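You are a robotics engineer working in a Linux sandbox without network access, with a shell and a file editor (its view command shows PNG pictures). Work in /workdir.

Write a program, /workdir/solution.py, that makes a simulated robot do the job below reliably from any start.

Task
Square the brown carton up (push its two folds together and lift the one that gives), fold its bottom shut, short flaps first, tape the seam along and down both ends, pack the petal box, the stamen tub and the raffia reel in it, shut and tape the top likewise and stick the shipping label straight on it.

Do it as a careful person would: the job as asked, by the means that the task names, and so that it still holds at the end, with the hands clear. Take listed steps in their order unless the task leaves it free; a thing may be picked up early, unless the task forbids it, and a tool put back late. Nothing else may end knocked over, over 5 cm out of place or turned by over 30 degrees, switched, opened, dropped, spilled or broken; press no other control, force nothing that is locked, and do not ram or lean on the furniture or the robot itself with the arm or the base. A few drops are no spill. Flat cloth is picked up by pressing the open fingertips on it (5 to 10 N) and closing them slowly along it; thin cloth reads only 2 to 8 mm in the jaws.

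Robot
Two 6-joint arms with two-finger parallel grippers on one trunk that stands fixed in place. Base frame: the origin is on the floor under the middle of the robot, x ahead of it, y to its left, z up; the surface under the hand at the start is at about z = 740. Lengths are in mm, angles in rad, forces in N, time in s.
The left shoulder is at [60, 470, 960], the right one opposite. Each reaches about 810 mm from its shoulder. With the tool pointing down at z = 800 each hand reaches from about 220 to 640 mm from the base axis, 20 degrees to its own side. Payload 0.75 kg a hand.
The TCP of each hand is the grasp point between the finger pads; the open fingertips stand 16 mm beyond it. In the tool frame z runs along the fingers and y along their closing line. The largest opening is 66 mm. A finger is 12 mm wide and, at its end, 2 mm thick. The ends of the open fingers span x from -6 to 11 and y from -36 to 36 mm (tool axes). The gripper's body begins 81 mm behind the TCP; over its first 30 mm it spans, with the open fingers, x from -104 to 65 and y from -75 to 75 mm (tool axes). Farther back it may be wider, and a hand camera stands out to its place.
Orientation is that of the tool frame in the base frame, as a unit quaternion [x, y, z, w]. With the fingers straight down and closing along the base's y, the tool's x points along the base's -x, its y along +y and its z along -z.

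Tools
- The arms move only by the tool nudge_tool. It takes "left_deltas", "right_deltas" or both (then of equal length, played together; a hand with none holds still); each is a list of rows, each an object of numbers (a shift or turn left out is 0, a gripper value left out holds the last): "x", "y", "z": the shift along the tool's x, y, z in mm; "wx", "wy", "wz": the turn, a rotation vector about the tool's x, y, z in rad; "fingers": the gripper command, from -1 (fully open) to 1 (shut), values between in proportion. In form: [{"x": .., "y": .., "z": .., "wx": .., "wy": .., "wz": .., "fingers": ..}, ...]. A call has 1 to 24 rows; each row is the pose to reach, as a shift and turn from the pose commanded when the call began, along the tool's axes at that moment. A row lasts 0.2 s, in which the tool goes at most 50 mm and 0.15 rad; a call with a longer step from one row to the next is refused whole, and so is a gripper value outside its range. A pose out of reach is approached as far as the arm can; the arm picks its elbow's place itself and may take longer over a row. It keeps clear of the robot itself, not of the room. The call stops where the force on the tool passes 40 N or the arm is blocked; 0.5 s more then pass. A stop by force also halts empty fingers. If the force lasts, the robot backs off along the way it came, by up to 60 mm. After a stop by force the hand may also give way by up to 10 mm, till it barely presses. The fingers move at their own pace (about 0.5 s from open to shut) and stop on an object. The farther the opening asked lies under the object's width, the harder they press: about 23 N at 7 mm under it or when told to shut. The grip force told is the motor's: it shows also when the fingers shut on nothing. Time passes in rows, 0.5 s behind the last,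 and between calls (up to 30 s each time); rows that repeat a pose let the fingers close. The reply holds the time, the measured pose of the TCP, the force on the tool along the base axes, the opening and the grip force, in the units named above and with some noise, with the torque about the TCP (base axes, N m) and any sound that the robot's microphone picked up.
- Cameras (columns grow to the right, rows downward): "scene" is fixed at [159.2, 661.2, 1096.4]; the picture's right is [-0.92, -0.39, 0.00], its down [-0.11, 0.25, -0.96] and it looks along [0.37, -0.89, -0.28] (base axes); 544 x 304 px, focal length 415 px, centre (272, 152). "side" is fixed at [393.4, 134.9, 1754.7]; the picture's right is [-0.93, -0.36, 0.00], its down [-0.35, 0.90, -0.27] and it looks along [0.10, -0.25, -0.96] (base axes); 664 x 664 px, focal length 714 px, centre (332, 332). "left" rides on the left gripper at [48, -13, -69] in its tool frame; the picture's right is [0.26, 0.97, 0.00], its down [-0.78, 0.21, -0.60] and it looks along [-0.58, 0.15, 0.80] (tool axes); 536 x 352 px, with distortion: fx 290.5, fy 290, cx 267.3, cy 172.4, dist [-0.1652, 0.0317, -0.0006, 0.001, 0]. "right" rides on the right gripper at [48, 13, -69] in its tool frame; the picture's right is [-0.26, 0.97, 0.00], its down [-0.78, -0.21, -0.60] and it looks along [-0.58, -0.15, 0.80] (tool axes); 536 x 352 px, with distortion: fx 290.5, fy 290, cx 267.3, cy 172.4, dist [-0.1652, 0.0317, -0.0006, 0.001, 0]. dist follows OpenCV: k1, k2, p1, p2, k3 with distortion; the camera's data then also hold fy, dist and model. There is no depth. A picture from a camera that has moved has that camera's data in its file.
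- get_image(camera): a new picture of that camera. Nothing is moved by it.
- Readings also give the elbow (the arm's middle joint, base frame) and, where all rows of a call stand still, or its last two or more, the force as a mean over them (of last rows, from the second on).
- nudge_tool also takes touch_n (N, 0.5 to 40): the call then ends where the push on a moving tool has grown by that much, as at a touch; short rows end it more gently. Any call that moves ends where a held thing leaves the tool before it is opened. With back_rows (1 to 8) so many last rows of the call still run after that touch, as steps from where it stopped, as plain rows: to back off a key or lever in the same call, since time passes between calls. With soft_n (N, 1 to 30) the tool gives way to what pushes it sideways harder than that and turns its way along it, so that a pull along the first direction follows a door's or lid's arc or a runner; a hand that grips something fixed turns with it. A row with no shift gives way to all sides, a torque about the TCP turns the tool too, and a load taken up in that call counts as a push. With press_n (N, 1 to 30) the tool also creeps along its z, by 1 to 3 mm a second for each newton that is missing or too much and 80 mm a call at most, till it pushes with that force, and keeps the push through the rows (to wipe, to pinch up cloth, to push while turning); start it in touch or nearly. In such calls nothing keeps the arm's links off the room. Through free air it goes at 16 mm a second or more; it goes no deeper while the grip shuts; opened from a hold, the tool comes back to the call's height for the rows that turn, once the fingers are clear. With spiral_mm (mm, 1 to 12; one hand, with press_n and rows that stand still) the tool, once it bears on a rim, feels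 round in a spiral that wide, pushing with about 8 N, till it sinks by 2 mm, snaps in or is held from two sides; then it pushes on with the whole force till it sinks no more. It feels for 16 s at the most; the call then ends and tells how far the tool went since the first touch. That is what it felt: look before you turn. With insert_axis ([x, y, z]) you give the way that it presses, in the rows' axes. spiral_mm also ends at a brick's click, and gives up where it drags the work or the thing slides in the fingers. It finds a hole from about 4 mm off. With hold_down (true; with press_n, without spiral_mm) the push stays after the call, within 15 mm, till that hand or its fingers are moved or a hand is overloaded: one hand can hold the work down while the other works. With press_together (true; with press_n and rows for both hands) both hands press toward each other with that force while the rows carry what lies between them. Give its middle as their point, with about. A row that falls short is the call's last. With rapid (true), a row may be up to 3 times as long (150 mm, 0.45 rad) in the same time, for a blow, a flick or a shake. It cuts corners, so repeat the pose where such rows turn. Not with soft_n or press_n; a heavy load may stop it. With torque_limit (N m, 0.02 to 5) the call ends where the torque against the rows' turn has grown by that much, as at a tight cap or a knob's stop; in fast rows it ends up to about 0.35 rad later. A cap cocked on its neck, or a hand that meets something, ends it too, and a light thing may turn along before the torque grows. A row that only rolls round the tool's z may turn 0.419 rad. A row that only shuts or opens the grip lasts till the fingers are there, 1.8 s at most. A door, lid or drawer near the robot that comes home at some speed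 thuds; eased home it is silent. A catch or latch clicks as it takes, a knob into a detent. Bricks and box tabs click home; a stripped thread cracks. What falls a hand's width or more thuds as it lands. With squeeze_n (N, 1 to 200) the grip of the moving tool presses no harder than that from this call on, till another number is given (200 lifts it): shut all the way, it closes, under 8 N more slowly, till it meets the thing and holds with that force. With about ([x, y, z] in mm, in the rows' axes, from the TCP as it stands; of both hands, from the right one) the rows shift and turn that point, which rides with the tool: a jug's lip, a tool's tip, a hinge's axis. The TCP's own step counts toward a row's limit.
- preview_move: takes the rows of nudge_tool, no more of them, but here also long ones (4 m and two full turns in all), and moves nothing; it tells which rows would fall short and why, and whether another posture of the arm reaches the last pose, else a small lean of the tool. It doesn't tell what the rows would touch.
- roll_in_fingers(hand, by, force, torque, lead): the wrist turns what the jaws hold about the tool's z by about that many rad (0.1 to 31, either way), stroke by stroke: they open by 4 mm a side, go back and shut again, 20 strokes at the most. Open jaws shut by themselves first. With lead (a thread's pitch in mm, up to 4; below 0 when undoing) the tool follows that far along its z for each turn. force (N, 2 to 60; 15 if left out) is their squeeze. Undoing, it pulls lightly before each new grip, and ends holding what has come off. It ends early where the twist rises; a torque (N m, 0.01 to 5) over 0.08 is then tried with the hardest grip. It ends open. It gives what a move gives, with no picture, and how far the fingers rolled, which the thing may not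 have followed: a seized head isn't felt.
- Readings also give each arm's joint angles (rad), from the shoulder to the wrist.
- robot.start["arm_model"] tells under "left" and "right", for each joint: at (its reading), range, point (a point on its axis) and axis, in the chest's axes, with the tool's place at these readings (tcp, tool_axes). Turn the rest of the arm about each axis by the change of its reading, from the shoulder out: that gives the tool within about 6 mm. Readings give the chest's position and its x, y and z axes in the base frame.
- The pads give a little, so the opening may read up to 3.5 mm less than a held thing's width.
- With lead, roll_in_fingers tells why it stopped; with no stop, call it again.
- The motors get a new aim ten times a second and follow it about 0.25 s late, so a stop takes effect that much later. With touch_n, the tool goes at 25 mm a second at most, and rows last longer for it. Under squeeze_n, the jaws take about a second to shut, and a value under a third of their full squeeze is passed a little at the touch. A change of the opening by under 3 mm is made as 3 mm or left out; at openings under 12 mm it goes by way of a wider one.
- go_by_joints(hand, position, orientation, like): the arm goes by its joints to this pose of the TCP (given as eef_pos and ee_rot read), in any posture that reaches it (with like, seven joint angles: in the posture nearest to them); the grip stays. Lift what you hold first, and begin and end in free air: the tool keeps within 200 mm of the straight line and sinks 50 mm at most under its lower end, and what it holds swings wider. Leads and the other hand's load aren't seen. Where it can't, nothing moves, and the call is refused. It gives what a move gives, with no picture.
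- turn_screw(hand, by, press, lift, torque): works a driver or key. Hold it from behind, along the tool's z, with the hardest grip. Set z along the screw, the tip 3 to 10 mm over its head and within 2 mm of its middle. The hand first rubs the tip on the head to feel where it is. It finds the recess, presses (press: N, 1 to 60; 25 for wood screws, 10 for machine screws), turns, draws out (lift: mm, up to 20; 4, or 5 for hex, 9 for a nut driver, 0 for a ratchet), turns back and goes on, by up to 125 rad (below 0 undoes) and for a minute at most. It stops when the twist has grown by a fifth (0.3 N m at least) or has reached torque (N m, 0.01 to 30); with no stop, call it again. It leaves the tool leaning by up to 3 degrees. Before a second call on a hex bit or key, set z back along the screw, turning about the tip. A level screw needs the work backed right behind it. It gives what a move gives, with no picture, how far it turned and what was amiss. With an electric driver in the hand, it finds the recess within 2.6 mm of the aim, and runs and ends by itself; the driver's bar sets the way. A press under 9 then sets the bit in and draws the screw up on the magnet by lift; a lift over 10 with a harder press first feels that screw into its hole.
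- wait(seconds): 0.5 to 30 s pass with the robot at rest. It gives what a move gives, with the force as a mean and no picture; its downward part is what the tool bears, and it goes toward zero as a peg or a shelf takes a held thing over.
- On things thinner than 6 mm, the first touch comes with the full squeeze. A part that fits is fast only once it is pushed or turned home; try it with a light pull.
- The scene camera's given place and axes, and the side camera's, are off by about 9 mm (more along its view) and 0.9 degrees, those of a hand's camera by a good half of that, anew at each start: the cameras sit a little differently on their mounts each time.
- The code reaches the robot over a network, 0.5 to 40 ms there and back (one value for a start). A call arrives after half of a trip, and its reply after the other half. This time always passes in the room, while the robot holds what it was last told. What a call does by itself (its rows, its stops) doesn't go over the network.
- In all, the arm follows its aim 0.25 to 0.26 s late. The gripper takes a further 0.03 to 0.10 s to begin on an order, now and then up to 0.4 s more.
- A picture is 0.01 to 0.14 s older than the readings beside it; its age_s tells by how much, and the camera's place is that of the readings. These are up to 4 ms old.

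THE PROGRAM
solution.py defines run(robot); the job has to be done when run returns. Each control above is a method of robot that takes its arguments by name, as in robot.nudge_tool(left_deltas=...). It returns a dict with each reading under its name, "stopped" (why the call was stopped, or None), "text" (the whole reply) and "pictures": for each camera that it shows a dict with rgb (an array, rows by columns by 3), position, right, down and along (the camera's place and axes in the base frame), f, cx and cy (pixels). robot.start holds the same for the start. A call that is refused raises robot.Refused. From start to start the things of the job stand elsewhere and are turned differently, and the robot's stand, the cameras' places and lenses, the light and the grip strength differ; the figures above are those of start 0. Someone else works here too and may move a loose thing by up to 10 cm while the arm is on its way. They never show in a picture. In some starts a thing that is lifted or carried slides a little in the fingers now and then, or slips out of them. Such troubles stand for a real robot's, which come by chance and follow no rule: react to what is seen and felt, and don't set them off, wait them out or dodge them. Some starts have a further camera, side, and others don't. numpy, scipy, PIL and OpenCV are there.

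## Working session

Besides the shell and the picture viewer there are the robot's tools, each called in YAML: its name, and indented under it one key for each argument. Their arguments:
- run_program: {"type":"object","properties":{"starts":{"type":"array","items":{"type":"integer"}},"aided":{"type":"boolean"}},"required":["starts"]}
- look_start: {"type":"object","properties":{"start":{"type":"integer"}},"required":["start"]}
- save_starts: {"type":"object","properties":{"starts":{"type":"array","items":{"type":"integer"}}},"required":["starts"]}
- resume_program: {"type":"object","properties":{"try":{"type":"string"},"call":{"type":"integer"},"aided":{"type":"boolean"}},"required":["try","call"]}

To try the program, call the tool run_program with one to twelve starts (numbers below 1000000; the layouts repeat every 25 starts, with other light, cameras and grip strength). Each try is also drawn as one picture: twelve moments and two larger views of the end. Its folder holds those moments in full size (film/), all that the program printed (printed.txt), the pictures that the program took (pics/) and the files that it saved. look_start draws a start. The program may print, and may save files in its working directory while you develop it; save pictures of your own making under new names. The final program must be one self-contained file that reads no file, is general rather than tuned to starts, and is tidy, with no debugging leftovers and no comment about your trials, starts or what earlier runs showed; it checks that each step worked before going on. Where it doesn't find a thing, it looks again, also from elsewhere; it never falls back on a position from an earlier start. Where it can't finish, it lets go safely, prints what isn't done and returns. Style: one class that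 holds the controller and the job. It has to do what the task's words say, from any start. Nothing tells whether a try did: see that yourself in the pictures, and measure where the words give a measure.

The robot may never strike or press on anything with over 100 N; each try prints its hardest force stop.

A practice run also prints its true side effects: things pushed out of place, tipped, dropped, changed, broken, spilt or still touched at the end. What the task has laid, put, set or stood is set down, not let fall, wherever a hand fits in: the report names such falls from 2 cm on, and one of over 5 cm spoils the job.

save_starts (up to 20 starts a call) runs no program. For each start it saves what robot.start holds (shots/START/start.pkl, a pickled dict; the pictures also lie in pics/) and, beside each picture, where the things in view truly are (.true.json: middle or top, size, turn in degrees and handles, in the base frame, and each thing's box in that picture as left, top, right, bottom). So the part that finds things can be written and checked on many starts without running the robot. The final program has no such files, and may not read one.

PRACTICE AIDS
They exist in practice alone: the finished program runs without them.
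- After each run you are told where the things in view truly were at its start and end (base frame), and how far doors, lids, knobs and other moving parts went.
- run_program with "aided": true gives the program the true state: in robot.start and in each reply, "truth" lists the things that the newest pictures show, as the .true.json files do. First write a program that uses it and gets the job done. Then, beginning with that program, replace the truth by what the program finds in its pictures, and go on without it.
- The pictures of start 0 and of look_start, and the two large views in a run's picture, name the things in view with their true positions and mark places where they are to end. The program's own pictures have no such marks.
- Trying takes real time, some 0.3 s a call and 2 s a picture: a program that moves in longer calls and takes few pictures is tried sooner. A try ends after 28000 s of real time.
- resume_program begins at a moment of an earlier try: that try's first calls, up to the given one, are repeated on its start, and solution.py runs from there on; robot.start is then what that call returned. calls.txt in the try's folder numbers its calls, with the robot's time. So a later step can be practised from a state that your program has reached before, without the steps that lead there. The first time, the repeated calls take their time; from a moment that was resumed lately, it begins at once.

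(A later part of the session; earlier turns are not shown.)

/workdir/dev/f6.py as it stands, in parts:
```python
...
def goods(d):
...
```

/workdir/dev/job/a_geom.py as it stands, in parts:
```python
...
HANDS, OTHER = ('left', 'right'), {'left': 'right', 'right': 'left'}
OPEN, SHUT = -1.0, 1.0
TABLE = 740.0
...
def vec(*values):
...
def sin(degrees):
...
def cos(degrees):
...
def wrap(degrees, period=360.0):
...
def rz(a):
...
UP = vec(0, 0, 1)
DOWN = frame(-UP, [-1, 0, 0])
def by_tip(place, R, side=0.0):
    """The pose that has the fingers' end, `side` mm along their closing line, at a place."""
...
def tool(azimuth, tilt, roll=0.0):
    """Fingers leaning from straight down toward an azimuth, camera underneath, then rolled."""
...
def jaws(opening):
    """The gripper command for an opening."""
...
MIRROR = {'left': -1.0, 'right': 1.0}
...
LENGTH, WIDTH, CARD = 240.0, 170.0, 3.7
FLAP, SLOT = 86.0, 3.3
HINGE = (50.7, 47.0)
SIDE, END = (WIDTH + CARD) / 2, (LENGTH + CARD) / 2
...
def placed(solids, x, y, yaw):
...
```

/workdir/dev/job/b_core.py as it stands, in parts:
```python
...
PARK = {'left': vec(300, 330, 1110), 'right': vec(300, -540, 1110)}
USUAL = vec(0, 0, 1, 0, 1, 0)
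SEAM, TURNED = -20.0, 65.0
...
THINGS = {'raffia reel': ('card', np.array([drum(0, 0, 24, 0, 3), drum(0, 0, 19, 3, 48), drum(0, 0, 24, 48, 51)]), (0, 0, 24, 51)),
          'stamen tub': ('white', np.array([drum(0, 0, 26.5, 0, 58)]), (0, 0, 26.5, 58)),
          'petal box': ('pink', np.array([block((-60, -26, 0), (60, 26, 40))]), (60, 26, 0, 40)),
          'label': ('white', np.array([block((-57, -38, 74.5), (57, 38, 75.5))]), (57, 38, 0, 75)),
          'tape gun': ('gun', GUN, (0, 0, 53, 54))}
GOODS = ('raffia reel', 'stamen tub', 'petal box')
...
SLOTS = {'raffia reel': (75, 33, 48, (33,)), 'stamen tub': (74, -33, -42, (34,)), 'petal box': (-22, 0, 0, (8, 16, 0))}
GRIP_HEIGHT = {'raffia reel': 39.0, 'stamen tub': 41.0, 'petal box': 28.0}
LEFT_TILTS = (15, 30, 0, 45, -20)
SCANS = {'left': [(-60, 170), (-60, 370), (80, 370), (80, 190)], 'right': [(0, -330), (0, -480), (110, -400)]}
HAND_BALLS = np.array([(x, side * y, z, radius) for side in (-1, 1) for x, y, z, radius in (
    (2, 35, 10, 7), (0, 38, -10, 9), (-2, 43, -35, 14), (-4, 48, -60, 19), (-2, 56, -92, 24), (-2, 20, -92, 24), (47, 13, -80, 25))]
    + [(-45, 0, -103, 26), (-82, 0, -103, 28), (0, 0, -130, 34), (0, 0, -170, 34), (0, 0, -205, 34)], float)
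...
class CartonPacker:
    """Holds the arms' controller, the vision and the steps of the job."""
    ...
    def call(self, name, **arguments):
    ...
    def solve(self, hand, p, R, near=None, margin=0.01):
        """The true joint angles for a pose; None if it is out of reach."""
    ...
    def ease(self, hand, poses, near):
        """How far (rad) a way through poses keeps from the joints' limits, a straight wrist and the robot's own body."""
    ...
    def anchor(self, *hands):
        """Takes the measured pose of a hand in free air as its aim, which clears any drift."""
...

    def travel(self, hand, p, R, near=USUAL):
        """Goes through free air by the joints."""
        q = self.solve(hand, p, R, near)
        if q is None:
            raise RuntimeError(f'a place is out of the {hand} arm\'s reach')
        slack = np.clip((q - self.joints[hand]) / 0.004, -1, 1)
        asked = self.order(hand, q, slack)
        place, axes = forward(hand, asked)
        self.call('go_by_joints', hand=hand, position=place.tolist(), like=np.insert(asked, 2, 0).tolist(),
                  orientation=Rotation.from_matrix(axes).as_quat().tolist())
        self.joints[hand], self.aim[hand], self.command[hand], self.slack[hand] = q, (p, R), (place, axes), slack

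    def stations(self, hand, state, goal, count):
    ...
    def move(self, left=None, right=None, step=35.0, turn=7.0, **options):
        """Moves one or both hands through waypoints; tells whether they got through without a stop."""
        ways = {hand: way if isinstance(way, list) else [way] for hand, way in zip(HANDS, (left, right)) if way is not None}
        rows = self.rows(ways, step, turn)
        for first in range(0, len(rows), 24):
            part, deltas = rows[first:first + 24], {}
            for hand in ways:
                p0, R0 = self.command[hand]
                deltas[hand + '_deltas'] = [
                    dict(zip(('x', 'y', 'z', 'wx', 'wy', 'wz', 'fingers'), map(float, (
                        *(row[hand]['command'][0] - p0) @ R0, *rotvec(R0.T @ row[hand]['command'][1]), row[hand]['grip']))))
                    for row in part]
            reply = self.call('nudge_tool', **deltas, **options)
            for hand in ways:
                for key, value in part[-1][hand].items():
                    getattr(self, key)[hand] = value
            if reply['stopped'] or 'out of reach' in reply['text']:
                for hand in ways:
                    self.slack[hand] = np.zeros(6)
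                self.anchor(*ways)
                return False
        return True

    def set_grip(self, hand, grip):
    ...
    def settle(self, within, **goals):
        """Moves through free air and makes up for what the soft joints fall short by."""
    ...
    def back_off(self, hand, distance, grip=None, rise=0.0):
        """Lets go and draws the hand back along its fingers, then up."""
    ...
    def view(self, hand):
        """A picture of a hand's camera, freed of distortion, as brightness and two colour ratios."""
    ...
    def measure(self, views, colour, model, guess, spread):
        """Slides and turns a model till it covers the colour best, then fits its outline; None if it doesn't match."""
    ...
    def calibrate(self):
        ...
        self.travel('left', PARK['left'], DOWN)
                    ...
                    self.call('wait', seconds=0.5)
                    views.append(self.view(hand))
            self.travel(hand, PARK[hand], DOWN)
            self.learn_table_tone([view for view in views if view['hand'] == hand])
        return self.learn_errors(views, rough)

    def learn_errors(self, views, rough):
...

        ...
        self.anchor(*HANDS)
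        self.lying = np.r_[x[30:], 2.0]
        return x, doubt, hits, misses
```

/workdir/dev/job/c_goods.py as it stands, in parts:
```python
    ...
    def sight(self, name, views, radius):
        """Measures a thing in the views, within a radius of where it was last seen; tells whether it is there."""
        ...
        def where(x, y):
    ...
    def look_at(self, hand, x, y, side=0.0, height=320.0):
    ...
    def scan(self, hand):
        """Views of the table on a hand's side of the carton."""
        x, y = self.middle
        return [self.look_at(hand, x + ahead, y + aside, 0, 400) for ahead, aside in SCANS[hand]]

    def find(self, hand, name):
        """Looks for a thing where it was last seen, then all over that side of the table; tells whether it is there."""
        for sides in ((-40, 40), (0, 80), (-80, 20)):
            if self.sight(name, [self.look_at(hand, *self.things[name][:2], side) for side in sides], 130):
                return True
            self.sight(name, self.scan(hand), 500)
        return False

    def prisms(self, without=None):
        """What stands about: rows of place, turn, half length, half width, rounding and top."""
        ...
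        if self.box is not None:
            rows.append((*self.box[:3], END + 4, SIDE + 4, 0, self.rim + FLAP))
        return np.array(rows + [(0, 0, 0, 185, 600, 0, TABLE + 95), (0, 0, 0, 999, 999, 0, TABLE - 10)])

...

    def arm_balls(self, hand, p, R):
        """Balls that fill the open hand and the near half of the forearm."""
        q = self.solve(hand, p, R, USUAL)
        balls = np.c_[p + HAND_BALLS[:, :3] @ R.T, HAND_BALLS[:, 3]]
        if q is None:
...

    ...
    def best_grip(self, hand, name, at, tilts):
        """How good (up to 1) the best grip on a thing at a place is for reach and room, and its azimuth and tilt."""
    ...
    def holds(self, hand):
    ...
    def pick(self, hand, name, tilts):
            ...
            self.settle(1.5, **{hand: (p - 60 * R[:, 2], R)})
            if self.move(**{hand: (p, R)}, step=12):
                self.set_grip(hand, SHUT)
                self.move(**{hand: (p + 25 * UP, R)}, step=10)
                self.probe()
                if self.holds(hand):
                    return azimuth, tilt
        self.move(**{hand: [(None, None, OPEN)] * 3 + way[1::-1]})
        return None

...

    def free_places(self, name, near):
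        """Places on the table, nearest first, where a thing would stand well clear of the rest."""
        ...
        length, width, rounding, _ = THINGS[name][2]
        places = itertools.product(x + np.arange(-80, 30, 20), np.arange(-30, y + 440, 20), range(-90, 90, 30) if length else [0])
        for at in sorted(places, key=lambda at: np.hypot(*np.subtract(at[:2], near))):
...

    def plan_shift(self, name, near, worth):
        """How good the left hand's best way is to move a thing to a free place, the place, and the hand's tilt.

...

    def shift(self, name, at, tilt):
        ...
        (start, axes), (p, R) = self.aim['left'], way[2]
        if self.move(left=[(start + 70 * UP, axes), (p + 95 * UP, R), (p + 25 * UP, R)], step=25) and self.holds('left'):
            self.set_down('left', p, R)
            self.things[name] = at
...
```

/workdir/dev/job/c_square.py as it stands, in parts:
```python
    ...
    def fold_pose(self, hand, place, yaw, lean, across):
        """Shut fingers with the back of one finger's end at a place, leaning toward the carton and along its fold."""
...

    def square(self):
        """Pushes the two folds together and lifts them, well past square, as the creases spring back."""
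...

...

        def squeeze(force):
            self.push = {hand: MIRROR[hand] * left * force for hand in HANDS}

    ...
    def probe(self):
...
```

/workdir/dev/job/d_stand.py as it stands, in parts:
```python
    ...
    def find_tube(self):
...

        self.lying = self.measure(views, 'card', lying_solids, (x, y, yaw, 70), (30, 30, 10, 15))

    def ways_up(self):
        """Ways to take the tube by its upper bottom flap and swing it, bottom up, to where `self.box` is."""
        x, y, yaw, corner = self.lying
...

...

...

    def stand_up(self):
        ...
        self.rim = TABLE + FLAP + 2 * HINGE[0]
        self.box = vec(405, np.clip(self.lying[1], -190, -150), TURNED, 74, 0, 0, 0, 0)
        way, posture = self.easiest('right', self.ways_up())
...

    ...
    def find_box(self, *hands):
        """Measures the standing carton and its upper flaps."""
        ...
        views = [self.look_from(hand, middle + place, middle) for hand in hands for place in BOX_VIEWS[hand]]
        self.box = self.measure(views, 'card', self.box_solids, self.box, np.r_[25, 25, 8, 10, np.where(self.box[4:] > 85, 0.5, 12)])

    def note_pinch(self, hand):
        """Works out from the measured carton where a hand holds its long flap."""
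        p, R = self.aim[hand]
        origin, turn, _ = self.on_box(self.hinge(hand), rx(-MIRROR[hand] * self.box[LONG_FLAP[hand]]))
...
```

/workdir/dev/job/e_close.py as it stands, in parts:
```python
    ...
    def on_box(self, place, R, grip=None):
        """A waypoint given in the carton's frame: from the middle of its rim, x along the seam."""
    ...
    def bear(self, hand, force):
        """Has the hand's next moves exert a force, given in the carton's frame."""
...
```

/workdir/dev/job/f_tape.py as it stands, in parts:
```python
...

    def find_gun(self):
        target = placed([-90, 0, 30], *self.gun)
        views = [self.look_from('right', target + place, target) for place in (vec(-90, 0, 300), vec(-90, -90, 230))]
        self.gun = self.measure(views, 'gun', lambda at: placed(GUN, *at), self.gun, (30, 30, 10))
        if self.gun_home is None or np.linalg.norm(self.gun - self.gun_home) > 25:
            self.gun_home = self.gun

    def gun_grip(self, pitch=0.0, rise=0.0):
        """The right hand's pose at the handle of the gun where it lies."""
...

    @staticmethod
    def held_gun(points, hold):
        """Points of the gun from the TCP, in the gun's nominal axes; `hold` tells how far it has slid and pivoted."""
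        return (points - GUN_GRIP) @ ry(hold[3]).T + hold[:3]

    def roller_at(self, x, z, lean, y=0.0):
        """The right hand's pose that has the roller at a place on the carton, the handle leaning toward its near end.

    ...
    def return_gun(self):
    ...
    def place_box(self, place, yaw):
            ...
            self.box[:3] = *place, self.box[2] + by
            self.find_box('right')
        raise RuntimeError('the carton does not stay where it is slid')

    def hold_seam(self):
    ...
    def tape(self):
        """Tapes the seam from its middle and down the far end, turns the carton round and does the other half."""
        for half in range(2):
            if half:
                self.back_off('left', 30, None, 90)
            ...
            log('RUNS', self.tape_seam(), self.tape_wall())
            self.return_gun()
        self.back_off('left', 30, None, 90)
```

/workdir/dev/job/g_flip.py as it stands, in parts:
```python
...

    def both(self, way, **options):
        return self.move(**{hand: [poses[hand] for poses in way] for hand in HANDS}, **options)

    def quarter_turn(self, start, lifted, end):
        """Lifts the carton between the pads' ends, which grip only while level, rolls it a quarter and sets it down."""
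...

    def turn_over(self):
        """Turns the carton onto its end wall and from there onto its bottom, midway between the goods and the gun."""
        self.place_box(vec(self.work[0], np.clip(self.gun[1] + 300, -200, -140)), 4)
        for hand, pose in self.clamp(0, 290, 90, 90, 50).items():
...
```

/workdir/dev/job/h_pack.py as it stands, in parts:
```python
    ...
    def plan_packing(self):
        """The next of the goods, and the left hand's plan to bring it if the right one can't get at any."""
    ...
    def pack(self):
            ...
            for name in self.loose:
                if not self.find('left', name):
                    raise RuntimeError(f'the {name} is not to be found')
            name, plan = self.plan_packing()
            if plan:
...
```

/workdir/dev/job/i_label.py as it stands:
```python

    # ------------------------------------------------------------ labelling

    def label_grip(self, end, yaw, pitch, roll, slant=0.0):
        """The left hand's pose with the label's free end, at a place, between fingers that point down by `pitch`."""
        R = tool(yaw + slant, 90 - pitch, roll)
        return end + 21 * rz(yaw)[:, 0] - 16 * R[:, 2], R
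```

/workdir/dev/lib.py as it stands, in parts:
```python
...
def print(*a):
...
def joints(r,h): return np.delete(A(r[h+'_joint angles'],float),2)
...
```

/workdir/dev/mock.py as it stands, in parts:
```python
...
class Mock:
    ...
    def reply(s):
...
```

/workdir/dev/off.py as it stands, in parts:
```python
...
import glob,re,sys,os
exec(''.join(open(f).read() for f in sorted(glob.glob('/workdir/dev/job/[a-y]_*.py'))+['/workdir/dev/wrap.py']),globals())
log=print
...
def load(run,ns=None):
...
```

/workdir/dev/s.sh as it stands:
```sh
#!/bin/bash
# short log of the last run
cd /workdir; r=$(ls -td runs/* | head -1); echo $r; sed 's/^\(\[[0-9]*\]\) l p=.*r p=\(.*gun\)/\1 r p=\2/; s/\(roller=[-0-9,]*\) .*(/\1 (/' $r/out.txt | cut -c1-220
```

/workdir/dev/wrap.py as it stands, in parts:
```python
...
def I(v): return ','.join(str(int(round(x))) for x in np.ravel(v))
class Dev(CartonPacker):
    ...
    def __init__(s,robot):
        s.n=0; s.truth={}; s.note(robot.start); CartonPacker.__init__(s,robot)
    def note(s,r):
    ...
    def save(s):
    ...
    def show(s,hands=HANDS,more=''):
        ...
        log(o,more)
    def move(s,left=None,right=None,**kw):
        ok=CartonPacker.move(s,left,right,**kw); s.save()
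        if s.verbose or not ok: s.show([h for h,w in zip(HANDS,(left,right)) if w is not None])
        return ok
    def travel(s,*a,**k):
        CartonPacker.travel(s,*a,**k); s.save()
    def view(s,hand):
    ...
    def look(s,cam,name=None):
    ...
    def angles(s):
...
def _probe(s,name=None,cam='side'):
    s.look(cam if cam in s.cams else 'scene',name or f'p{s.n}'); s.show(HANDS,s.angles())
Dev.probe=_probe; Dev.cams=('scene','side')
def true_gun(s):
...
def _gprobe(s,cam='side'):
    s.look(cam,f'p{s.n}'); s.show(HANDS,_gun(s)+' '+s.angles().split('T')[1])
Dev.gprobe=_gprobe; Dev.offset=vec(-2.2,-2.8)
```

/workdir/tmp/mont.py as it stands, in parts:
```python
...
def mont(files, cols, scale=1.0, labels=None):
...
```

```bash
cd /workdir; cat > tmp/crop.py <<'E'
import sys,glob,os,re,cv2,numpy as np; sys.path.insert(0,'/workdir/tmp'); from mont import mont
run=sorted(glob.glob('/workdir/runs/*'),key=os.path.getmtime)[-1]; pat,cols,sc,x0,y0,x1,y1=sys.argv[1:8]
fs=sorted(glob.glob(f'{run}/{pat}.png'),key=lambda f:[int(x) if x.isdigit() else x for x in re.split(r'(\d+)',f)])
cv2.imwrite('/workdir/tmp/a.png',mont([(255*(cv2.imread(f)[int(y0):int(y1),int(x0):int(x1)]/255.)**.75).astype(np.uint8) for f in fs],int(cols),float(sc),[os.path.basename(f)[:-4] for f in fs]))
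E
python3 tmp/crop.py 'p*' 5 1.7 260 70 430 200; bash dev/s.sh
```

```text
runs/110_start9
  seen card [ 427.6 -147.5  -20.5   93.6   89.9   90.    90.2   90. ] [0.4 0.3 0.3 0.4 0.5 0.5 0.5 0.5] 165 112
[1236] l p=398,-92,919 e=-2,1,-4 F=2,-6,0 r p=468,-386,1035 e=1,-1,3 F=-4,0,0 lab -10,40,46 -20.0 37 z[857.0, 920.0]  90 90 90 90 (452,-67,792 -20 90)
[1238] l p=398,-92,904 e=-2,1,-3 F=1,0,2 r p=468,-386,1035 e=1,-1,3 F=-4,1,-1 lab -9,41,32 -20.0 36 z[844.0, 906.0]  90 90 90 90 (452,-67,792 -20 90)
[1240] l p=388,-90,891 e=-4,0,-2 F=1,-2,3 r p=468,-386,1035 e=1,-1,3 F=-3,0,0 lab -14,39,26 -20.0 27 z[844.0, 894.0]  90 90 90 90 (452,-67,792 -20 90)
[1242] l p=382,-86,877 e=-3,1,-2 F=1,-2,2 r p=468,-386,1035 e=1,-1,3 F=-3,0,-1 lab -19,40,19 -20.0 18 z[844.0, 879.0]  90 90 90 90 (452,-67,792 -20 90)
[1244] l p=379,-86,866 e=-2,1,0 F=1,-2,2 r p=468,-386,1035 e=1,-1,3 F=-3,1,1 lab -21,39,13 -20.0 9 z[844.0, 867.0]  90 90 90 90 (452,-67,792 -20 90)
[1246] l p=378,-85,858 e=-3,1,1 F=0,2,4 r p=468,-386,1035 e=1,-1,3 F=-3,0,0 lab -21,40,9 -20.0 0 z[844.0, 859.0]  90 90 90 90 (451,-67,792 -20 90)
[1251] l p=378,-85,857 e=-2,1,0 F=0,0,4 r p=468,-123,864 e=-1,-1,4 F=-1,0,17 lab -21,40,9 -20.0 0 z[844.0, 859.0]  90 90 90 90 (451,-66,792 -20 90)
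[1253] l p=377,-85,857 e=-4,1,0 F=-1,3,5 r p=447,-119,864 e=13,-10,4 F=14,3,9 lab -23,40,9 -20.0 0 z[844.0, 859.0]  90 90 90 90 (450,-67,792 -20 90)
[1255] l p=377,-84,857 e=-3,1,0 F=-2,5,5 r p=444,-117,864 e=10,-8,4 F=11,2,9 lab -23,40,7 -20.0 0 z[844.0, 855.0]  90 90 90 90 (450,-67,792 -20 90)
[1257] l p=367,-81,857 e=-2,1,-2 F=3,-8,-3 r p=442,-114,865 e=7,-5,5 F=11,3,8 lab -28,41,6 -20.0 0 z[844.0, 853.0]  90 90 90 90 (446,-63,792 -20 90)
[1259] l p=353,-74,858 e=-3,3,-3 F=2,-9,-3 r p=441,-113,864 e=7,-4,4 F=9,3,7 lab -28,42,2 -20.0 0 z[844.0, 847.0]  90 90 90 90 (446,-63,792 -20 90)
[1261] l p=331,-66,871 e=-3,2,-6 F=3,-9,-5 r p=441,-113,865 e=7,-4,4 F=9,2,6 lab -28,42,2 -20.0 0 z[844.0, 847.0]  90 90 90 90 (446,-63,792 -20 90)
[1263] l p=330,-66,871 e=-4,2,-6 F=2,-8,-3 r p=398,-98,864 e=8,-5,4 F=10,5,8 lab -75,42,2 -19.0 0 z[844.0, 847.0]  90 90 90 90 (402,-47,792 -19 90)
[1265] l p=330,-66,870 e=-4,3,-7 F=1,-6,-4 r p=390,-92,953 e=0,0,0 F=-1,-1,-4 lab -75,42,2 -19.0 0 z[844.0, 847.0]  90 90 90 90 (402,-47,792 -19 90)
```

View /workdir/tmp/a.png

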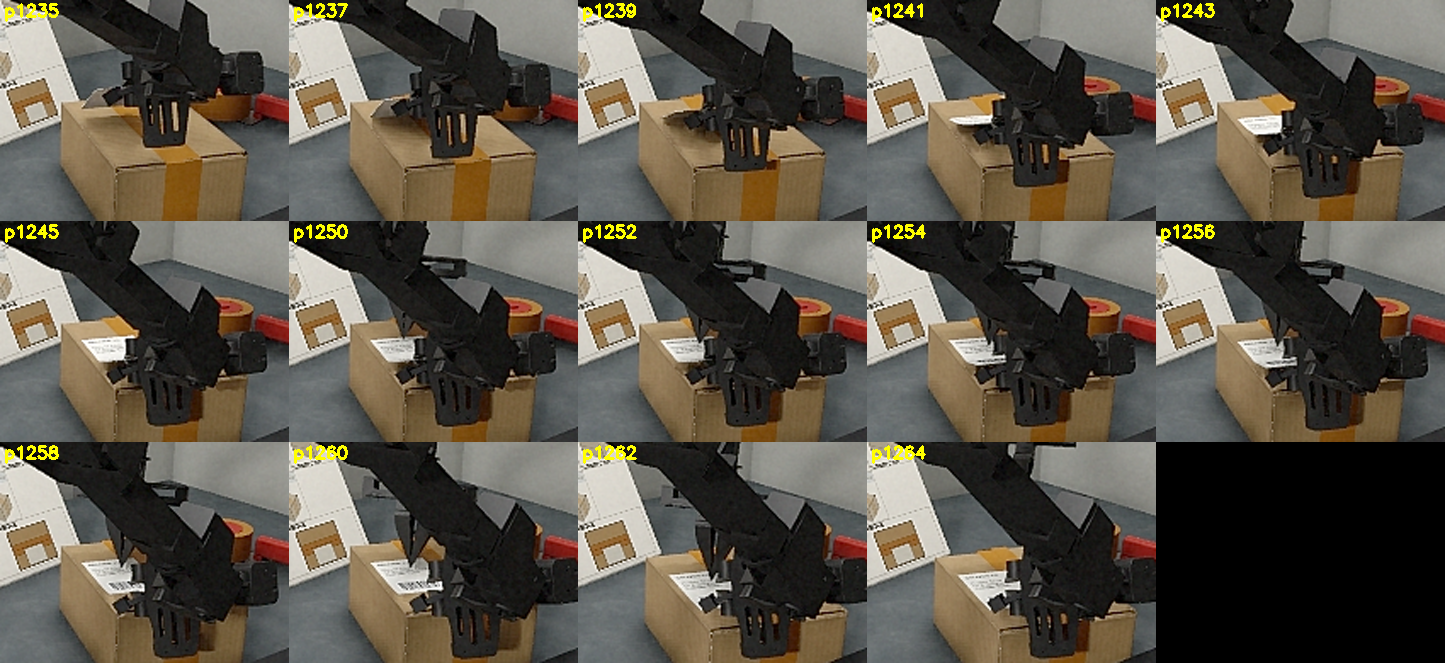

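```bash
cd /workdir
python3 - <<'E'
import re
def sub(p,a,b,n=1):
    p='/workdir/dev/job/'+p; s=open(p).read(); assert a in s,(p,a); open(p,'w').write(s.replace(a,b) if n==0 else s.replace(a,b,n))
def between(p,a,b,new):
    p='/workdir/dev/job/'+p; s=open(p).read(); i=s.index(a); j=s.index(b,i) if b else len(s); open(p,'w').write(s[:i]+new+s[j:])
open('/workdir/tmp/ed.py','w').write('''
def sub(p,a,b,n=1):
    p='/workdir/dev/job/'+p; s=open(p).read(); assert a in s,(p,a); open(p,'w').write(s.replace(a,b) if n==0 else s.replace(a,b,n))
def between(p,a,b,new):
    p='/workdir/dev/job/'+p; s=open(p).read(); i=s.index(a); j=s.index(b,i) if b else len(s); open(p,'w').write(s[:i]+new+s[j:])
''')
# core
sub('b_core.py',"""        self.lying = np.r_[x[30:], 2.0]
        return x, doubt, hits, misses""","""        self.lying = np.r_[x[30:], 2.0]
        log('calibrated', self.lying, hits, misses)
        if hits < misses:
            raise RuntimeError('the flat carton is not to be found')""")
sub('b_core.py',"        return self.learn_errors(views, rough)","        self.learn_errors(views, rough)")
sub('b_core.py','''"""Moves one or both hands through waypoints; tells whether they got through without a stop."""''','''"""Moves one or both hands through waypoints."""''')
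sub('b_core.py','''            if reply['stopped'] or 'out of reach' in reply['text']:
                for hand in ways:
                    self.slack[hand] = np.zeros(6)
                self.anchor(*ways)
                return False
        return True
''','''            self.check_stop(reply, *ways)

    def check_stop(self, reply, *hands):
        if reply['stopped'] or 'out of reach' in reply['text']:
            for hand in hands:
                self.slack[hand], self.push[hand] = np.zeros(6), np.zeros(3)
            self.anchor(*hands)
            raise RuntimeError('an arm was stopped on its way')

    def both(self, way, **options):
        self.move(**{hand: [poses[hand] for poses in way] for hand in HANDS}, **options)
''')
sub('b_core.py',"""        self.call('go_by_joints', hand=hand, position=place.tolist(), like=np.insert(asked, 2, 0).tolist(),
                  orientation=Rotation.from_matrix(axes).as_quat().tolist())
        self.joints[hand], self.aim[hand], self.command[hand], self.slack[hand] = q, (p, R), (place, axes), slack
""","""        reply = self.call('go_by_joints', hand=hand, position=place.tolist(), like=np.insert(asked, 2, 0).tolist(),
                          orientation=Rotation.from_matrix(axes).as_quat().tolist())
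        self.joints[hand], self.aim[hand], self.command[hand], self.slack[hand] = q, (p, R), (place, axes), slack
        self.check_stop(reply, hand)

    def park(self, *hands):
        for hand in hands:
            self.travel(hand, PARK[hand], DOWN)
""")
for f in ('b_core.py','d_stand.py','f_tape.py','h_pack.py'):
    p='/workdir/dev/job/'+f; s=open(p).read(); s=re.sub(r"self\.travel\('(left|right)', PARK\['\w+'\], DOWN\)",r"self.park('\1')",s); open(p,'w').write(s)
sub('b_core.py',"""                    views.append(self.view(hand))
            self.travel(hand, PARK[hand], DOWN)""","""                    views.append(self.view(hand))
            self.park(hand)""")
between('g_flip.py',"    def both(","    def quarter_turn","")
# goods
sub('c_goods.py',"""            if self.sight(name, [self.look_at(hand, *self.things[name][:2], side) for side in sides], 130):""",
"""            x, y, _ = placed(THINGS[name][1].mean((0, 1)), *self.things[name])
            if self.sight(name, [self.look_at(hand, x, y, side) for side in sides], 130):""")
sub('c_goods.py',"""            self.sight(name, self.scan(hand), 500)
        return False
""","""            self.sight(name, self.scan(hand), 500)
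        raise RuntimeError(f'the {name} is not to be found')
""")
sub('c_goods.py','''then all over that side of the table; tells whether it is there."""''','''then all over that side of the table."""''')
sub('c_goods.py',"""130):
                return True""","""130):
                return""")
sub('c_goods.py',"""            if self.move(**{hand: (p, R)}, step=12):
                self.set_grip(hand, SHUT)
                self.move(**{hand: (p + 25 * UP, R)}, step=10)
                self.probe()
                if self.holds(hand):
                    return azimuth, tilt
""","""            self.move(**{hand: (p, R)}, step=12)
            self.set_grip(hand, SHUT)
            self.move(**{hand: (p + 25 * UP, R)}, step=10)
            self.probe()
            if self.holds(hand):
                return azimuth, tilt
""")
sub('c_goods.py',"""        if self.move(left=[(start + 70 * UP, axes), (p + 95 * UP, R), (p + 25 * UP, R)], step=25) and self.holds('left'):""",
"""        self.move(left=[(start + 70 * UP, axes), (p + 95 * UP, R), (p + 25 * UP, R)], step=25)
        if self.holds('left'):""")
between('c_goods.py',"        places = itertools.product(x + np","    def plan_shift","""        places = itertools.product(x + np.arange(-110, 60, 20), np.arange(-30, y + 450, 20), range(-90, 90, 30) if length else [0])
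        for at in sorted(places, key=lambda at: np.hypot(*np.subtract(at[:2], near))):
            body = self.body(name, at)
            if (body[:, 0] - body[:, 3]).min() > x - 145 and self.room(body, self.prisms(name)[:-1]) > 20:
                yield vec(*at)

""")
sub('c_goods.py',"    def free_places(",'''    @staticmethod
    def body(name, at):
        """Balls that cover the ground under one of the goods."""
        length, width, rounding, _ = THINGS[name][2]
        return np.c_[placed([[share * (length - width), 0, 20] for share in (-1, 0, 1)], *at), np.full(3, 1.3 * width + rounding)]

    def free_places(''')
sub('c_goods.py',"""        x, y = self.middle
        length, width, rounding, _ = THINGS[name][2]
        places""","""        (x, y), length = self.middle, THINGS[name][2][0]
        places""")
open('/workdir/dev/job/c_goods.py','a').write('''
    def survey(self):
        """Finds the things on either side of the carton and settles where it will be worked on."""
        x, y = self.middle = self.lying[:2]
        self.work = vec(np.clip(x - 20, 410, 480), -140)
        self.things = {'label': vec(x + 110, y + 290, 0), 'tape gun': vec(x + 110, y - 400, 0),
                       **{name: vec(x - 30, y + 300, 0) for name in GOODS}}
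        for hand, names in (('right', ['tape gun']), ('left', ['label', *GOODS])):
            views = self.scan(hand)
            for name in names:
                if not self.sight(name, views, 330):
                    self.find(hand, name)
            self.park(hand)
        self.flip_place = vec(self.work[0], np.clip(self.things['tape gun'][1] + 300, -200, -140))

    def leeway(self, name, at):
        """How far one of the goods at a place is from the ground that the carton and the hands need."""
        x, y, yaw, _ = self.lying
        ground = np.array([(*placed([0, -WIDTH / 2, 0], x, y, yaw)[:2], yaw, HINGE[0] + FLAP, (LENGTH + WIDTH) / 2, 25, 999),
                           (*self.work, 0, 0, 0, 170, 999), (*self.standing_place(), 0, 0, 0, 165, 999),
                           (*self.flip_place + (-30, 150), 0, 45, 55, 0, 999)])
        prism = np.array([(*at, *THINGS[name][2][:3], TABLE + THINGS[name][2][3])])
        hand = np.concatenate([self.arm_balls('left', *self.folds(0, 2, 12, rise)['left'][:2], 0) for rise in (0, 30)])
        return min(self.room(self.body(name, at), ground), self.room(hand, prism) - 8)

    def clear_goods(self):
        """Moves aside those of the goods that are in the way."""
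        for _ in range(6):
            plans = [(*self.plan_shift(name, self.things[name][:2], lambda at: self.leeway(name, at) / 15), name)
                     for name in GOODS if self.leeway(name, self.things[name]) < 0]
            good, at, tilt, name = max(plans, key=lambda plan: plan[0], default=(0, None, None, None))
            if good <= 0:
                break
            self.shift(name, at, tilt)
            self.find('left', name)
        self.park('left')
''')
sub('c_goods.py','''    def arm_balls(self, hand, p, R):
        """Balls that fill the open hand and the near half of the forearm."""
        q = self.solve(hand, p, R, USUAL)
        balls = np.c_[p + HAND_BALLS[:, :3] @ R.T, HAND_BALLS[:, 3]]''','''    def arm_balls(self, hand, p, R, opening=66):
        """Balls that fill the hand and the near half of the forearm."""
        q, balls = self.solve(hand, p, R, USUAL), HAND_BALLS.copy()
        balls[:, 1] -= np.sign(balls[:, 1]) * (balls[:, 2] > -70) * (66 - opening) / 2
        balls[:, :3] = p + balls[:, :3] @ R.T''')
# squaring
between('c_square.py','    def square(self):',"        def squeeze(force):",'''    def folds(self, front, end, back=0.0, rise=0.0):
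        """The poses that hold the folds while the long wall stands at `front` degrees and the short one at `end`."""
        x, y, yaw, _ = self.lying
        left = rz(yaw)[:, 1]
        fold = vec(x, y, TABLE) + left * LENGTH / 2
        across = next((a for a in range(0, 50, 5) if all(
            self.solve('left', *self.fold_pose('left', fold + UP * z - 15 * left, yaw, 30, a)[:2], USUAL, 0.1) is not None for z in (0, 190))), 50)
        opened = min((front + end - 2) / 70, 1.0)
        ramps = 30 + 8 * opened, 24 + 11 * opened
        heights = LENGTH * sin(front) + 2.7 - 6 * min(front / 20, 1), WIDTH * sin(end) + 3 - 7 * opened
        runs = 0, LENGTH * cos(front) + WIDTH * cos(end)
        return {hand: self.fold_pose(hand, fold - left * run - MIRROR[hand] * left * (CARD * sin(angle) + back) + UP * (height + rise),
                                     yaw, ramp, across * (hand == 'left'))
                for hand, ramp, height, run, angle in zip(HANDS, ramps, heights, runs, (front, end))}

    def square(self):
        """Pushes the two folds together and lifts them, well past square, as the creases spring back."""
        left = rz(self.lying[2])[:, 1]

''')
p='/workdir/dev/job/c_square.py'; s=open(p).read(); s=re.sub(r'\bhands\(',r'self.folds(',s); open(p,'w').write(s)
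sub('d_stand.py',"        self.box = vec(405, np.clip(self.lying[1], -190, -150), TURNED, 74, 0, 0, 0, 0)","        self.box = vec(*self.standing_place(), TURNED, 74, 0, 0, 0, 0)")
sub('d_stand.py',"    def ways_up(self):","""    def standing_place(self):
        return 405, np.clip(self.lying[1], -190, -150)

    def ways_up(self):""")
sub('d_stand.py',"""        self.lying = self.measure(views, 'card', lying_solids, (x, y, yaw, 70), (30, 30, 10, 15))
""","""        self.lying = self.measure(views, 'card', lying_solids, (x, y, yaw, 70), (30, 30, 10, 15))
        if self.lying is None:
            raise RuntimeError('the carton is not to be found')
""")
sub('d_stand.py',"""        self.box = self.measure(views, 'card', self.box_solids, self.box, np.r_[25, 25, 8, 10, np.where(self.box[4:] > 85, 0.5, 12)])
""","""        box = self.measure(views, 'card', self.box_solids, self.box, np.r_[25, 25, 8, 10, np.where(self.box[4:] > 85, 0.5, 12)])
        if box is None:
            raise RuntimeError('the carton is not to be found')
        self.box = box
""")
# gun
between('f_tape.py',"    def find_gun(self):","    def gun_grip","""    def find_gun(self):
        self.find('right', 'tape gun')
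        self.gun = self.things['tape gun']
        if self.gun_home is None or np.linalg.norm(self.gun - self.gun_home) > 25:
            self.gun_home = self.gun

""")
sub('g_flip.py',"vec(self.work[0], np.clip(self.gun[1] + 300, -200, -140))","self.flip_place")
sub('h_pack.py',"""                if not self.find('left', name):
                    raise RuntimeError(f'the {name} is not to be found')
""","""                self.find('left', name)
""")
sub('f_tape.py',"""        for half in range(2):
            if half:""","""        self.find_box('right')
        for half in range(2):
            if half:""")
sub('f_tape.py',"""            self.return_gun()
        self.back_off('left', 30, None, 90)""","""            self.return_gun()
        self.back_off('left', 30, None, 90)
        self.park('left')
        self.find_box('right')""")
open('/workdir/dev/job/i_label.py','w').write('''
    # ------------------------------------------------------------ labelling

    @staticmethod
    def label_grip(end, yaw, pitch, slant, roll):
        """The left hand's pose with the label's free end, at a place, between fingers that point down by `pitch`."""
        R = tool(yaw + slant, 90 - pitch, roll)
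        return by_tip(end + 21 * rz(yaw)[:, 0], R)

    def label_ways(self, *grip):
        """The left hand's ways to the label and out of the feeder with it, and down onto the carton."""
        x, y, yaw = self.things['label']

        def at_feeder(back, rise):
            return self.label_grip(vec(x, y, TABLE + 74 + rise) - (57 + back) * rz(yaw)[:, 0], yaw, 15, *grip)

        def on_carton(back, rise):
            return self.label_grip(self.on_box(LABEL_PLACE + (-57 - back, 0, rise), DOWN)[0], self.box[2], 22, *grip)

        return ([at_feeder(*station) for station in ((45, 150), (45, 0), (0, 0), (25, 6), (45, 22), (55, 150))],
                [on_carton(*station) for station in ((-20, 115), (-20, 72), (-20, 56), (-12, 42), (-5, 28), (-1, 15), (0, 6), (26, 9), (45, 30), (60, 120))])

    def best_label_grip(self):
        """The fingers' slant and roll on the label that leave the arm most reach and room."""
        def worth(grip):
            take, lay = self.label_ways(*grip)
            room = self.room(np.concatenate([self.arm_balls('left', *pose) for pose in take[1:5]])[4:], self.prisms()[[1, 2]])
            return min(self.ease('left', take + lay, USUAL) / 0.25, room / 20, 1) - abs(grip[0]) / 200

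        return max(itertools.product((0, -15, 15, -30), (90, -90)), key=worth)

    def dab(self, x, y):
        """The right hand's shut fingertips press on a spot of the label and stay there."""
        def at(rise):
            return self.on_box(*by_tip(LABEL_PLACE + (x, y, rise), tool(120, 20)), SHUT)

        self.push['right'] = np.zeros(3)
        p, R = self.aim['right']
        if p[2] > self.rim + 80:
            self.travel('right', *at(110)[:2])
        else:
            self.move(right=(p + 22 * UP, R))
        self.settle(3, right=at(18))
        self.bear('right', -8 * UP)
        self.move(right=at(1), step=6)

    def label(self):
        """The left hand lays the label on a long flap, along the seam, and the right one presses it down."""
        self.park('right')
        self.find('left', 'label')
        grip = self.best_label_grip()
        log(' label grip', grip)
        take, lay = self.label_ways(*grip)
        self.travel('left', *take[0])
        self.move(left=(*take[1], jaws(34)))
        self.settle(1.5, left=take[1])
        self.move(left=take[2], step=10)
        self.set_grip('left', SHUT)
        self.move(left=take[3:], step=12)
        self.move(left=lay[0], step=25)
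        self.settle(1, left=lay[1])
        self.move(left=lay[2:7], step=6)
        self.dab(30, 0)
        self.set_grip('left', jaws(8))
        self.move(left=lay[7:9], step=6)
        self.move(left=lay[9])
        self.anchor('left')
        self.park('left')
        for x, y in ((0, 0), (-38, 0), (-42, 24), (0, 24), (42, 24), (42, -24), (0, -24), (-42, -24)):
            self.dab(x, y)
        self.back_off('right', 0, None, 130)
''')
sub('b_core.py',"LEFT_TILTS =","LABEL_PLACE = vec(-15, 42, CARD / 2)\nLEFT_TILTS =")
sub('c_goods.py',"rows.append((*self.box[:3], END + 4, SIDE + 4, 0, self.rim + FLAP))","rows.append((*self.box[:3], END + 4, SIDE + 4, 0, self.rim + FLAP * cos(self.box[4:].min())))")
open('/workdir/dev/job/j_job.py','w').write('''
    # ------------------------------------------------------------ the job

    def steps(self):
        return [('find the things', [self.calibrate, self.survey, self.clear_goods]),
                ('square the carton up', [self.square, self.find_tube]),
                ('fold its bottom shut', [self.stand_up, self.prepare_bottom, self.fold_shut]),
                ('tape its bottom', [self.tape]),
                ('pack the goods', [self.turn_over, self.pack]),
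                ('fold its top shut', [self.prepare_top, self.fold_shut]),
                ('tape its top', [self.tape]),
                ('stick the label on', [self.label])]
''')
E
python3 - <<'E'
p='/workdir/dev/wrap.py'; s=open(p).read()
a=s.index("    def move(s,left"); b=s.index("    def travel(s")
s=s[:a]+'''    def move(s,left=None,right=None,**kw):
        try: CartonPacker.move(s,left,right,**kw)
        except RuntimeError: s.show(); raise
        s.save()
        if s.verbose: s.show([h for h,w in zip(HANDS,(left,right)) if w is not None])
'''+s[b:]
s+='''
def brief(s):
    """truth of what is in the newest pictures, against what the program believes"""
    o=s.angles()
    for n in list(GOODS)+['shipping label','red tape gun']:
        t=s.truth.get(n)
        if t and t.get('n',0)>=s.n-2: o+=f" | {n.split()[-1]} {I(t['centre'])} {t['yaw']:.0f}"+(f" tilt {t['tilt']}" if t['tilt'] else '')
    return o
def whole(d,first=0,last=99,quiet=True):
    if quiet: Dev.probe=Dev.gprobe=lambda s,*a,**k:None
    for k,step in enumerate(f for _,fs in d.steps() for f in fs):
        if first<=k<=last:
            try: step()
            finally:
                n=d.n; d.save(); d.look('side' if 'side' in d.has else 'scene',f'p{n}'); log(f"== {k} {step.__name__} [{n}] t={d.reading['time_s']:.0f}",brief(d))
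'''
s=s.replace("s.n=0; s.truth={};","s.n=0; s.truth={}; s.has=list(robot.start['pictures']);")
s=s.replace("s.look(cam if cam in s.cams else 'scene',","s.look(cam if cam in s.has else 'scene',").replace("    s.look(cam,f'p{s.n}'); s.show(HANDS,_gun","    s.look(cam if cam in s.has else 'scene',f'p{s.n}'); s.show(HANDS,_gun")
s=s.replace("Dev.cams=('scene','side')","Dev.has=('scene','side')")
open(p,'w').write(s)
E
cat > dev/all.py <<'E'
def main(robot):
    whole(Dev(robot))
E
bash dev/b.sh dev/all.py
cat > tmp/o8.py <<'E'
exec(open('/workdir/dev/off.py').read())
import time
L=pickle.load(open('/workdir/tmp/layouts.pkl','rb'))
d,V=load('101'); d.error={h:np.zeros(15) for h in HANDS}
def shift(name,at,tilt):
    global o
    o+=' | %s %s(%d) L%.1f->%s(%d)'%(name[0],I(d.things[name]),d.leeway(name,d.things[name]),d.best_grip('left',name,d.things[name],[tilt])[0],I(at),d.leeway(name,at)); d.things[name]=at
d.shift=shift; d.find=lambda *a:None; d.park=lambda *a:None
for k in range(25):
    T=L[k]; xc,yc=T['brown carton']['centre'][:2]; d.middle=vec(xc,yc); d.loose=list(GOODS); d.lying=vec(xc,yc,wrap(T['brown carton']['yaw']+90),2); d.box=None
    d.things={n:vec(*T[n]['centre'][:2],wrap(T[n]['yaw'],180)) for n in GOODS}; d.things['label']=vec(*T['shipping label']['centre'][:2],T['shipping label']['yaw']+90)
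    d.work=vec(np.clip(xc-20,410,480),-140); gy=T['red tape gun']['centre'][1]+15 if 'red tape gun' in T else yc-400; d.flip_place=vec(d.work[0],np.clip(gy+300,-200,-140))
    o=f'{k}'; t=time.time(); d.clear_goods(); o+=' left:'+I([d.leeway(n,d.things[n]) for n in GOODS])
    d.rim=843.3; d.box=vec(d.work[0]-8,d.flip_place[1],4,90,0,0,0,0); o+=' pack'
    try:
      for _ in range(8):
        if not d.loose: break
        name,plan=d.plan_packing()
        if plan: o+=' L%.1f'%(d.best_grip('left',name,d.things[name],plan[1:])[0]); d.things[name]=plan[0]
        else: o+=' %s%.1f'%(name[0],d.best_grip('right',name,d.things[name],SLOTS[name][3])[0]); d.loose.remove(name)
    except RuntimeError as e: o+=str(e)
    d.box=vec(*d.work,-20,90,90,90,90,90); d.loose=[]; g=d.best_label_grip(); take,lay=d.label_ways(*g)
    o+=f' label {g} e%.2f r%d'%(d.ease('left',take+lay,USUAL),d.room(np.concatenate([d.arm_balls('left',*pose) for pose in take[1:5]]),d.prisms()[[1,2]]))
    print(o,'%.0fs'%(time.time()-t))
E
python3 tmp/o8.py
```

```text
0 left:26,132,5 pack L1.0 s0.8 L0.7 p0.7 L0.7 r0.9 label (0, -90) e0.27 r49 2s
1 left:19,64,16 pack r0.7 L1.0 s1.0 L1.0 p1.0 label (-30, -90) e0.25 r46 0s
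2 | r 425,15,-90(-24) L1.0->365,70,0(17) | p 303,22,-69(-33) L0.3->345,170,60(86) left:17,38,86 pack r1.0 L1.0 s1.0 L1.0 p0.9 label (-15, -90) e0.37 r30 1s
3 | r 525,65,-90(-2) L1.0->445,170,0(59) | p 419,85,-38(-16) L0.8->485,250,0(134) left:59,59,134 pack L1.0 s0.9 L1.0 r0.8 L1.0 p0.5 label (0, 90) e0.23 r25 4s
4 left:12,110,129 pack L1.0 s1.0 L1.0 r1.0 L1.0 p1.0 label (-30, -90) e0.15 r19 1s
5 | p 373,84,-75(-9) L1.0->364,90,0(26) left:-24,64,27 pack r0.6 L1.0 s1.0 L1.0 p1.0 label (-15, -90) e0.31 r40 1s
6 | p 378,9,-88(-33) L1.0->389,150,-90(58) | r 483,28,-87(-24) L0.5->549,170,0(123) left:124,74,59 pack L1.0 s1.0 L1.0 r1.0 L1.0 p0.9 label (-15, -90) e0.35 r18 2s
7 left:2,63,82 pack r1.0 L1.0 s0.9 L1.0 p0.8 label (-30, -90) e0.20 r19 0s
8 | r 400,84,-88(-5) L1.0->385,110,0(18) left:18,82,5 pack r0.8 p0.9 L1.0 s1.0 label (0, 90) e0.34 r51 0s
9 left:13,97,82 pack L1.0 s0.8 L1.0 r0.8 L1.0 p0.7 label (15, -90) e0.23 r68 3s
10 | r 475,115,-90(-14) L1.0->415,270,0(110) left:110,37,25 pack L1.0 s0.9 L1.0 r0.9 L1.0 p0.9 label (0, 90) e0.33 r60 2s
11 | r 496,138,87(-22) L1.0->406,190,0(21) left:22,25,26 pack L1.0 s0.8 L1.0 r0.8 L1.0 p0.1 label (0, 90) e0.31 r120 4s
12 | r 455,192,-85(-3) L0.6->526,270,0(95) left:96,56,36 pack L1.0 s0.8 L1.0 r0.9 L1.0 p0.8 label (0, 90) e0.34 r51 3s
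13 | r 480,81,82(-22) L1.0->394,250,0(73) left:73,11,18 pack L1.0 s0.9 L1.0 r0.9 L1.0 p0.8 label (-30, -90) e0.15 r20 1s
14 | r 452,108,-62(-13) L1.0->377,230,0(107) left:108,76,53 pack L1.0 s1.0 L1.0 r1.0 L1.0 p1.0 label (0, 90) e0.37 r68 1s
15 left:10,86,43 pack L1.0 s1.0 L1.0 r0.8 L1.0 p0.8 label (0, 90) e0.31 r114 3s
16 | r 391,-3,-89(-24) L1.0->393,170,0(116) left:116,46,46 pack L0.9 s1.0 L1.0 r1.0 L1.0 p0.9 label (-15, -90) e0.41 r21 1s
17 left:15,100,82 pack L1.0 s0.9 L1.0 r0.9 L1.0 p0.8 label (-15, 90) e0.40 r44 3s
18 left:30,137,49 pack L1.0 s1.0 L1.0 p1.0 L0.3 r1.0 label (-30, 90) e0.25 r26 1s
19 | r 375,65,-90(-14) L1.0->295,170,0(80) | p 304,60,82(-3) L1.0->335,250,0(123) left:80,37,123 pack L1.0 s1.0 L1.0 r1.0 L1.0 p1.0 label (-30, 90) e0.25 r26 2s
20 | r 532,41,-78(-2) L0.9->419,130,0(71) | p 418,42,10(-15) L0.9->419,230,0(165) left:72,101,166 pack L1.0 s0.9 L1.0 r0.9 L1.0 p0.9 label (0, 90) e0.32 r119 3s
21 | p 323,82,88(-3) L1.0->342,210,-90(42) left:19,45,42 pack r0.6 L1.0 s1.0 L1.0 p0.9 label (0, 90) e0.36 r30 1s
22 | r 425,215,-90(-14) L1.0->325,190,0(16) left:16,37,58 pack L1.0 s0.8 L1.0 r0.8 L1.0 p0.7 label (0, 90) e0.37 r44 3s
23 | r 475,39,79(-21) L0.9->421,70,0(18) left:19,67,85 pack r0.9 L1.0 s0.9 L1.0 p0.6 label (-30, -90) e0.11 r-5 2s
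24 | r 448,132,74(-5) L1.0->465,150,0(12) left:12,99,6 pack L1.0 s1.0 L1.0 r1.0 L1.0 p1.0 label (0, 90) e0.37 r80 1s
```

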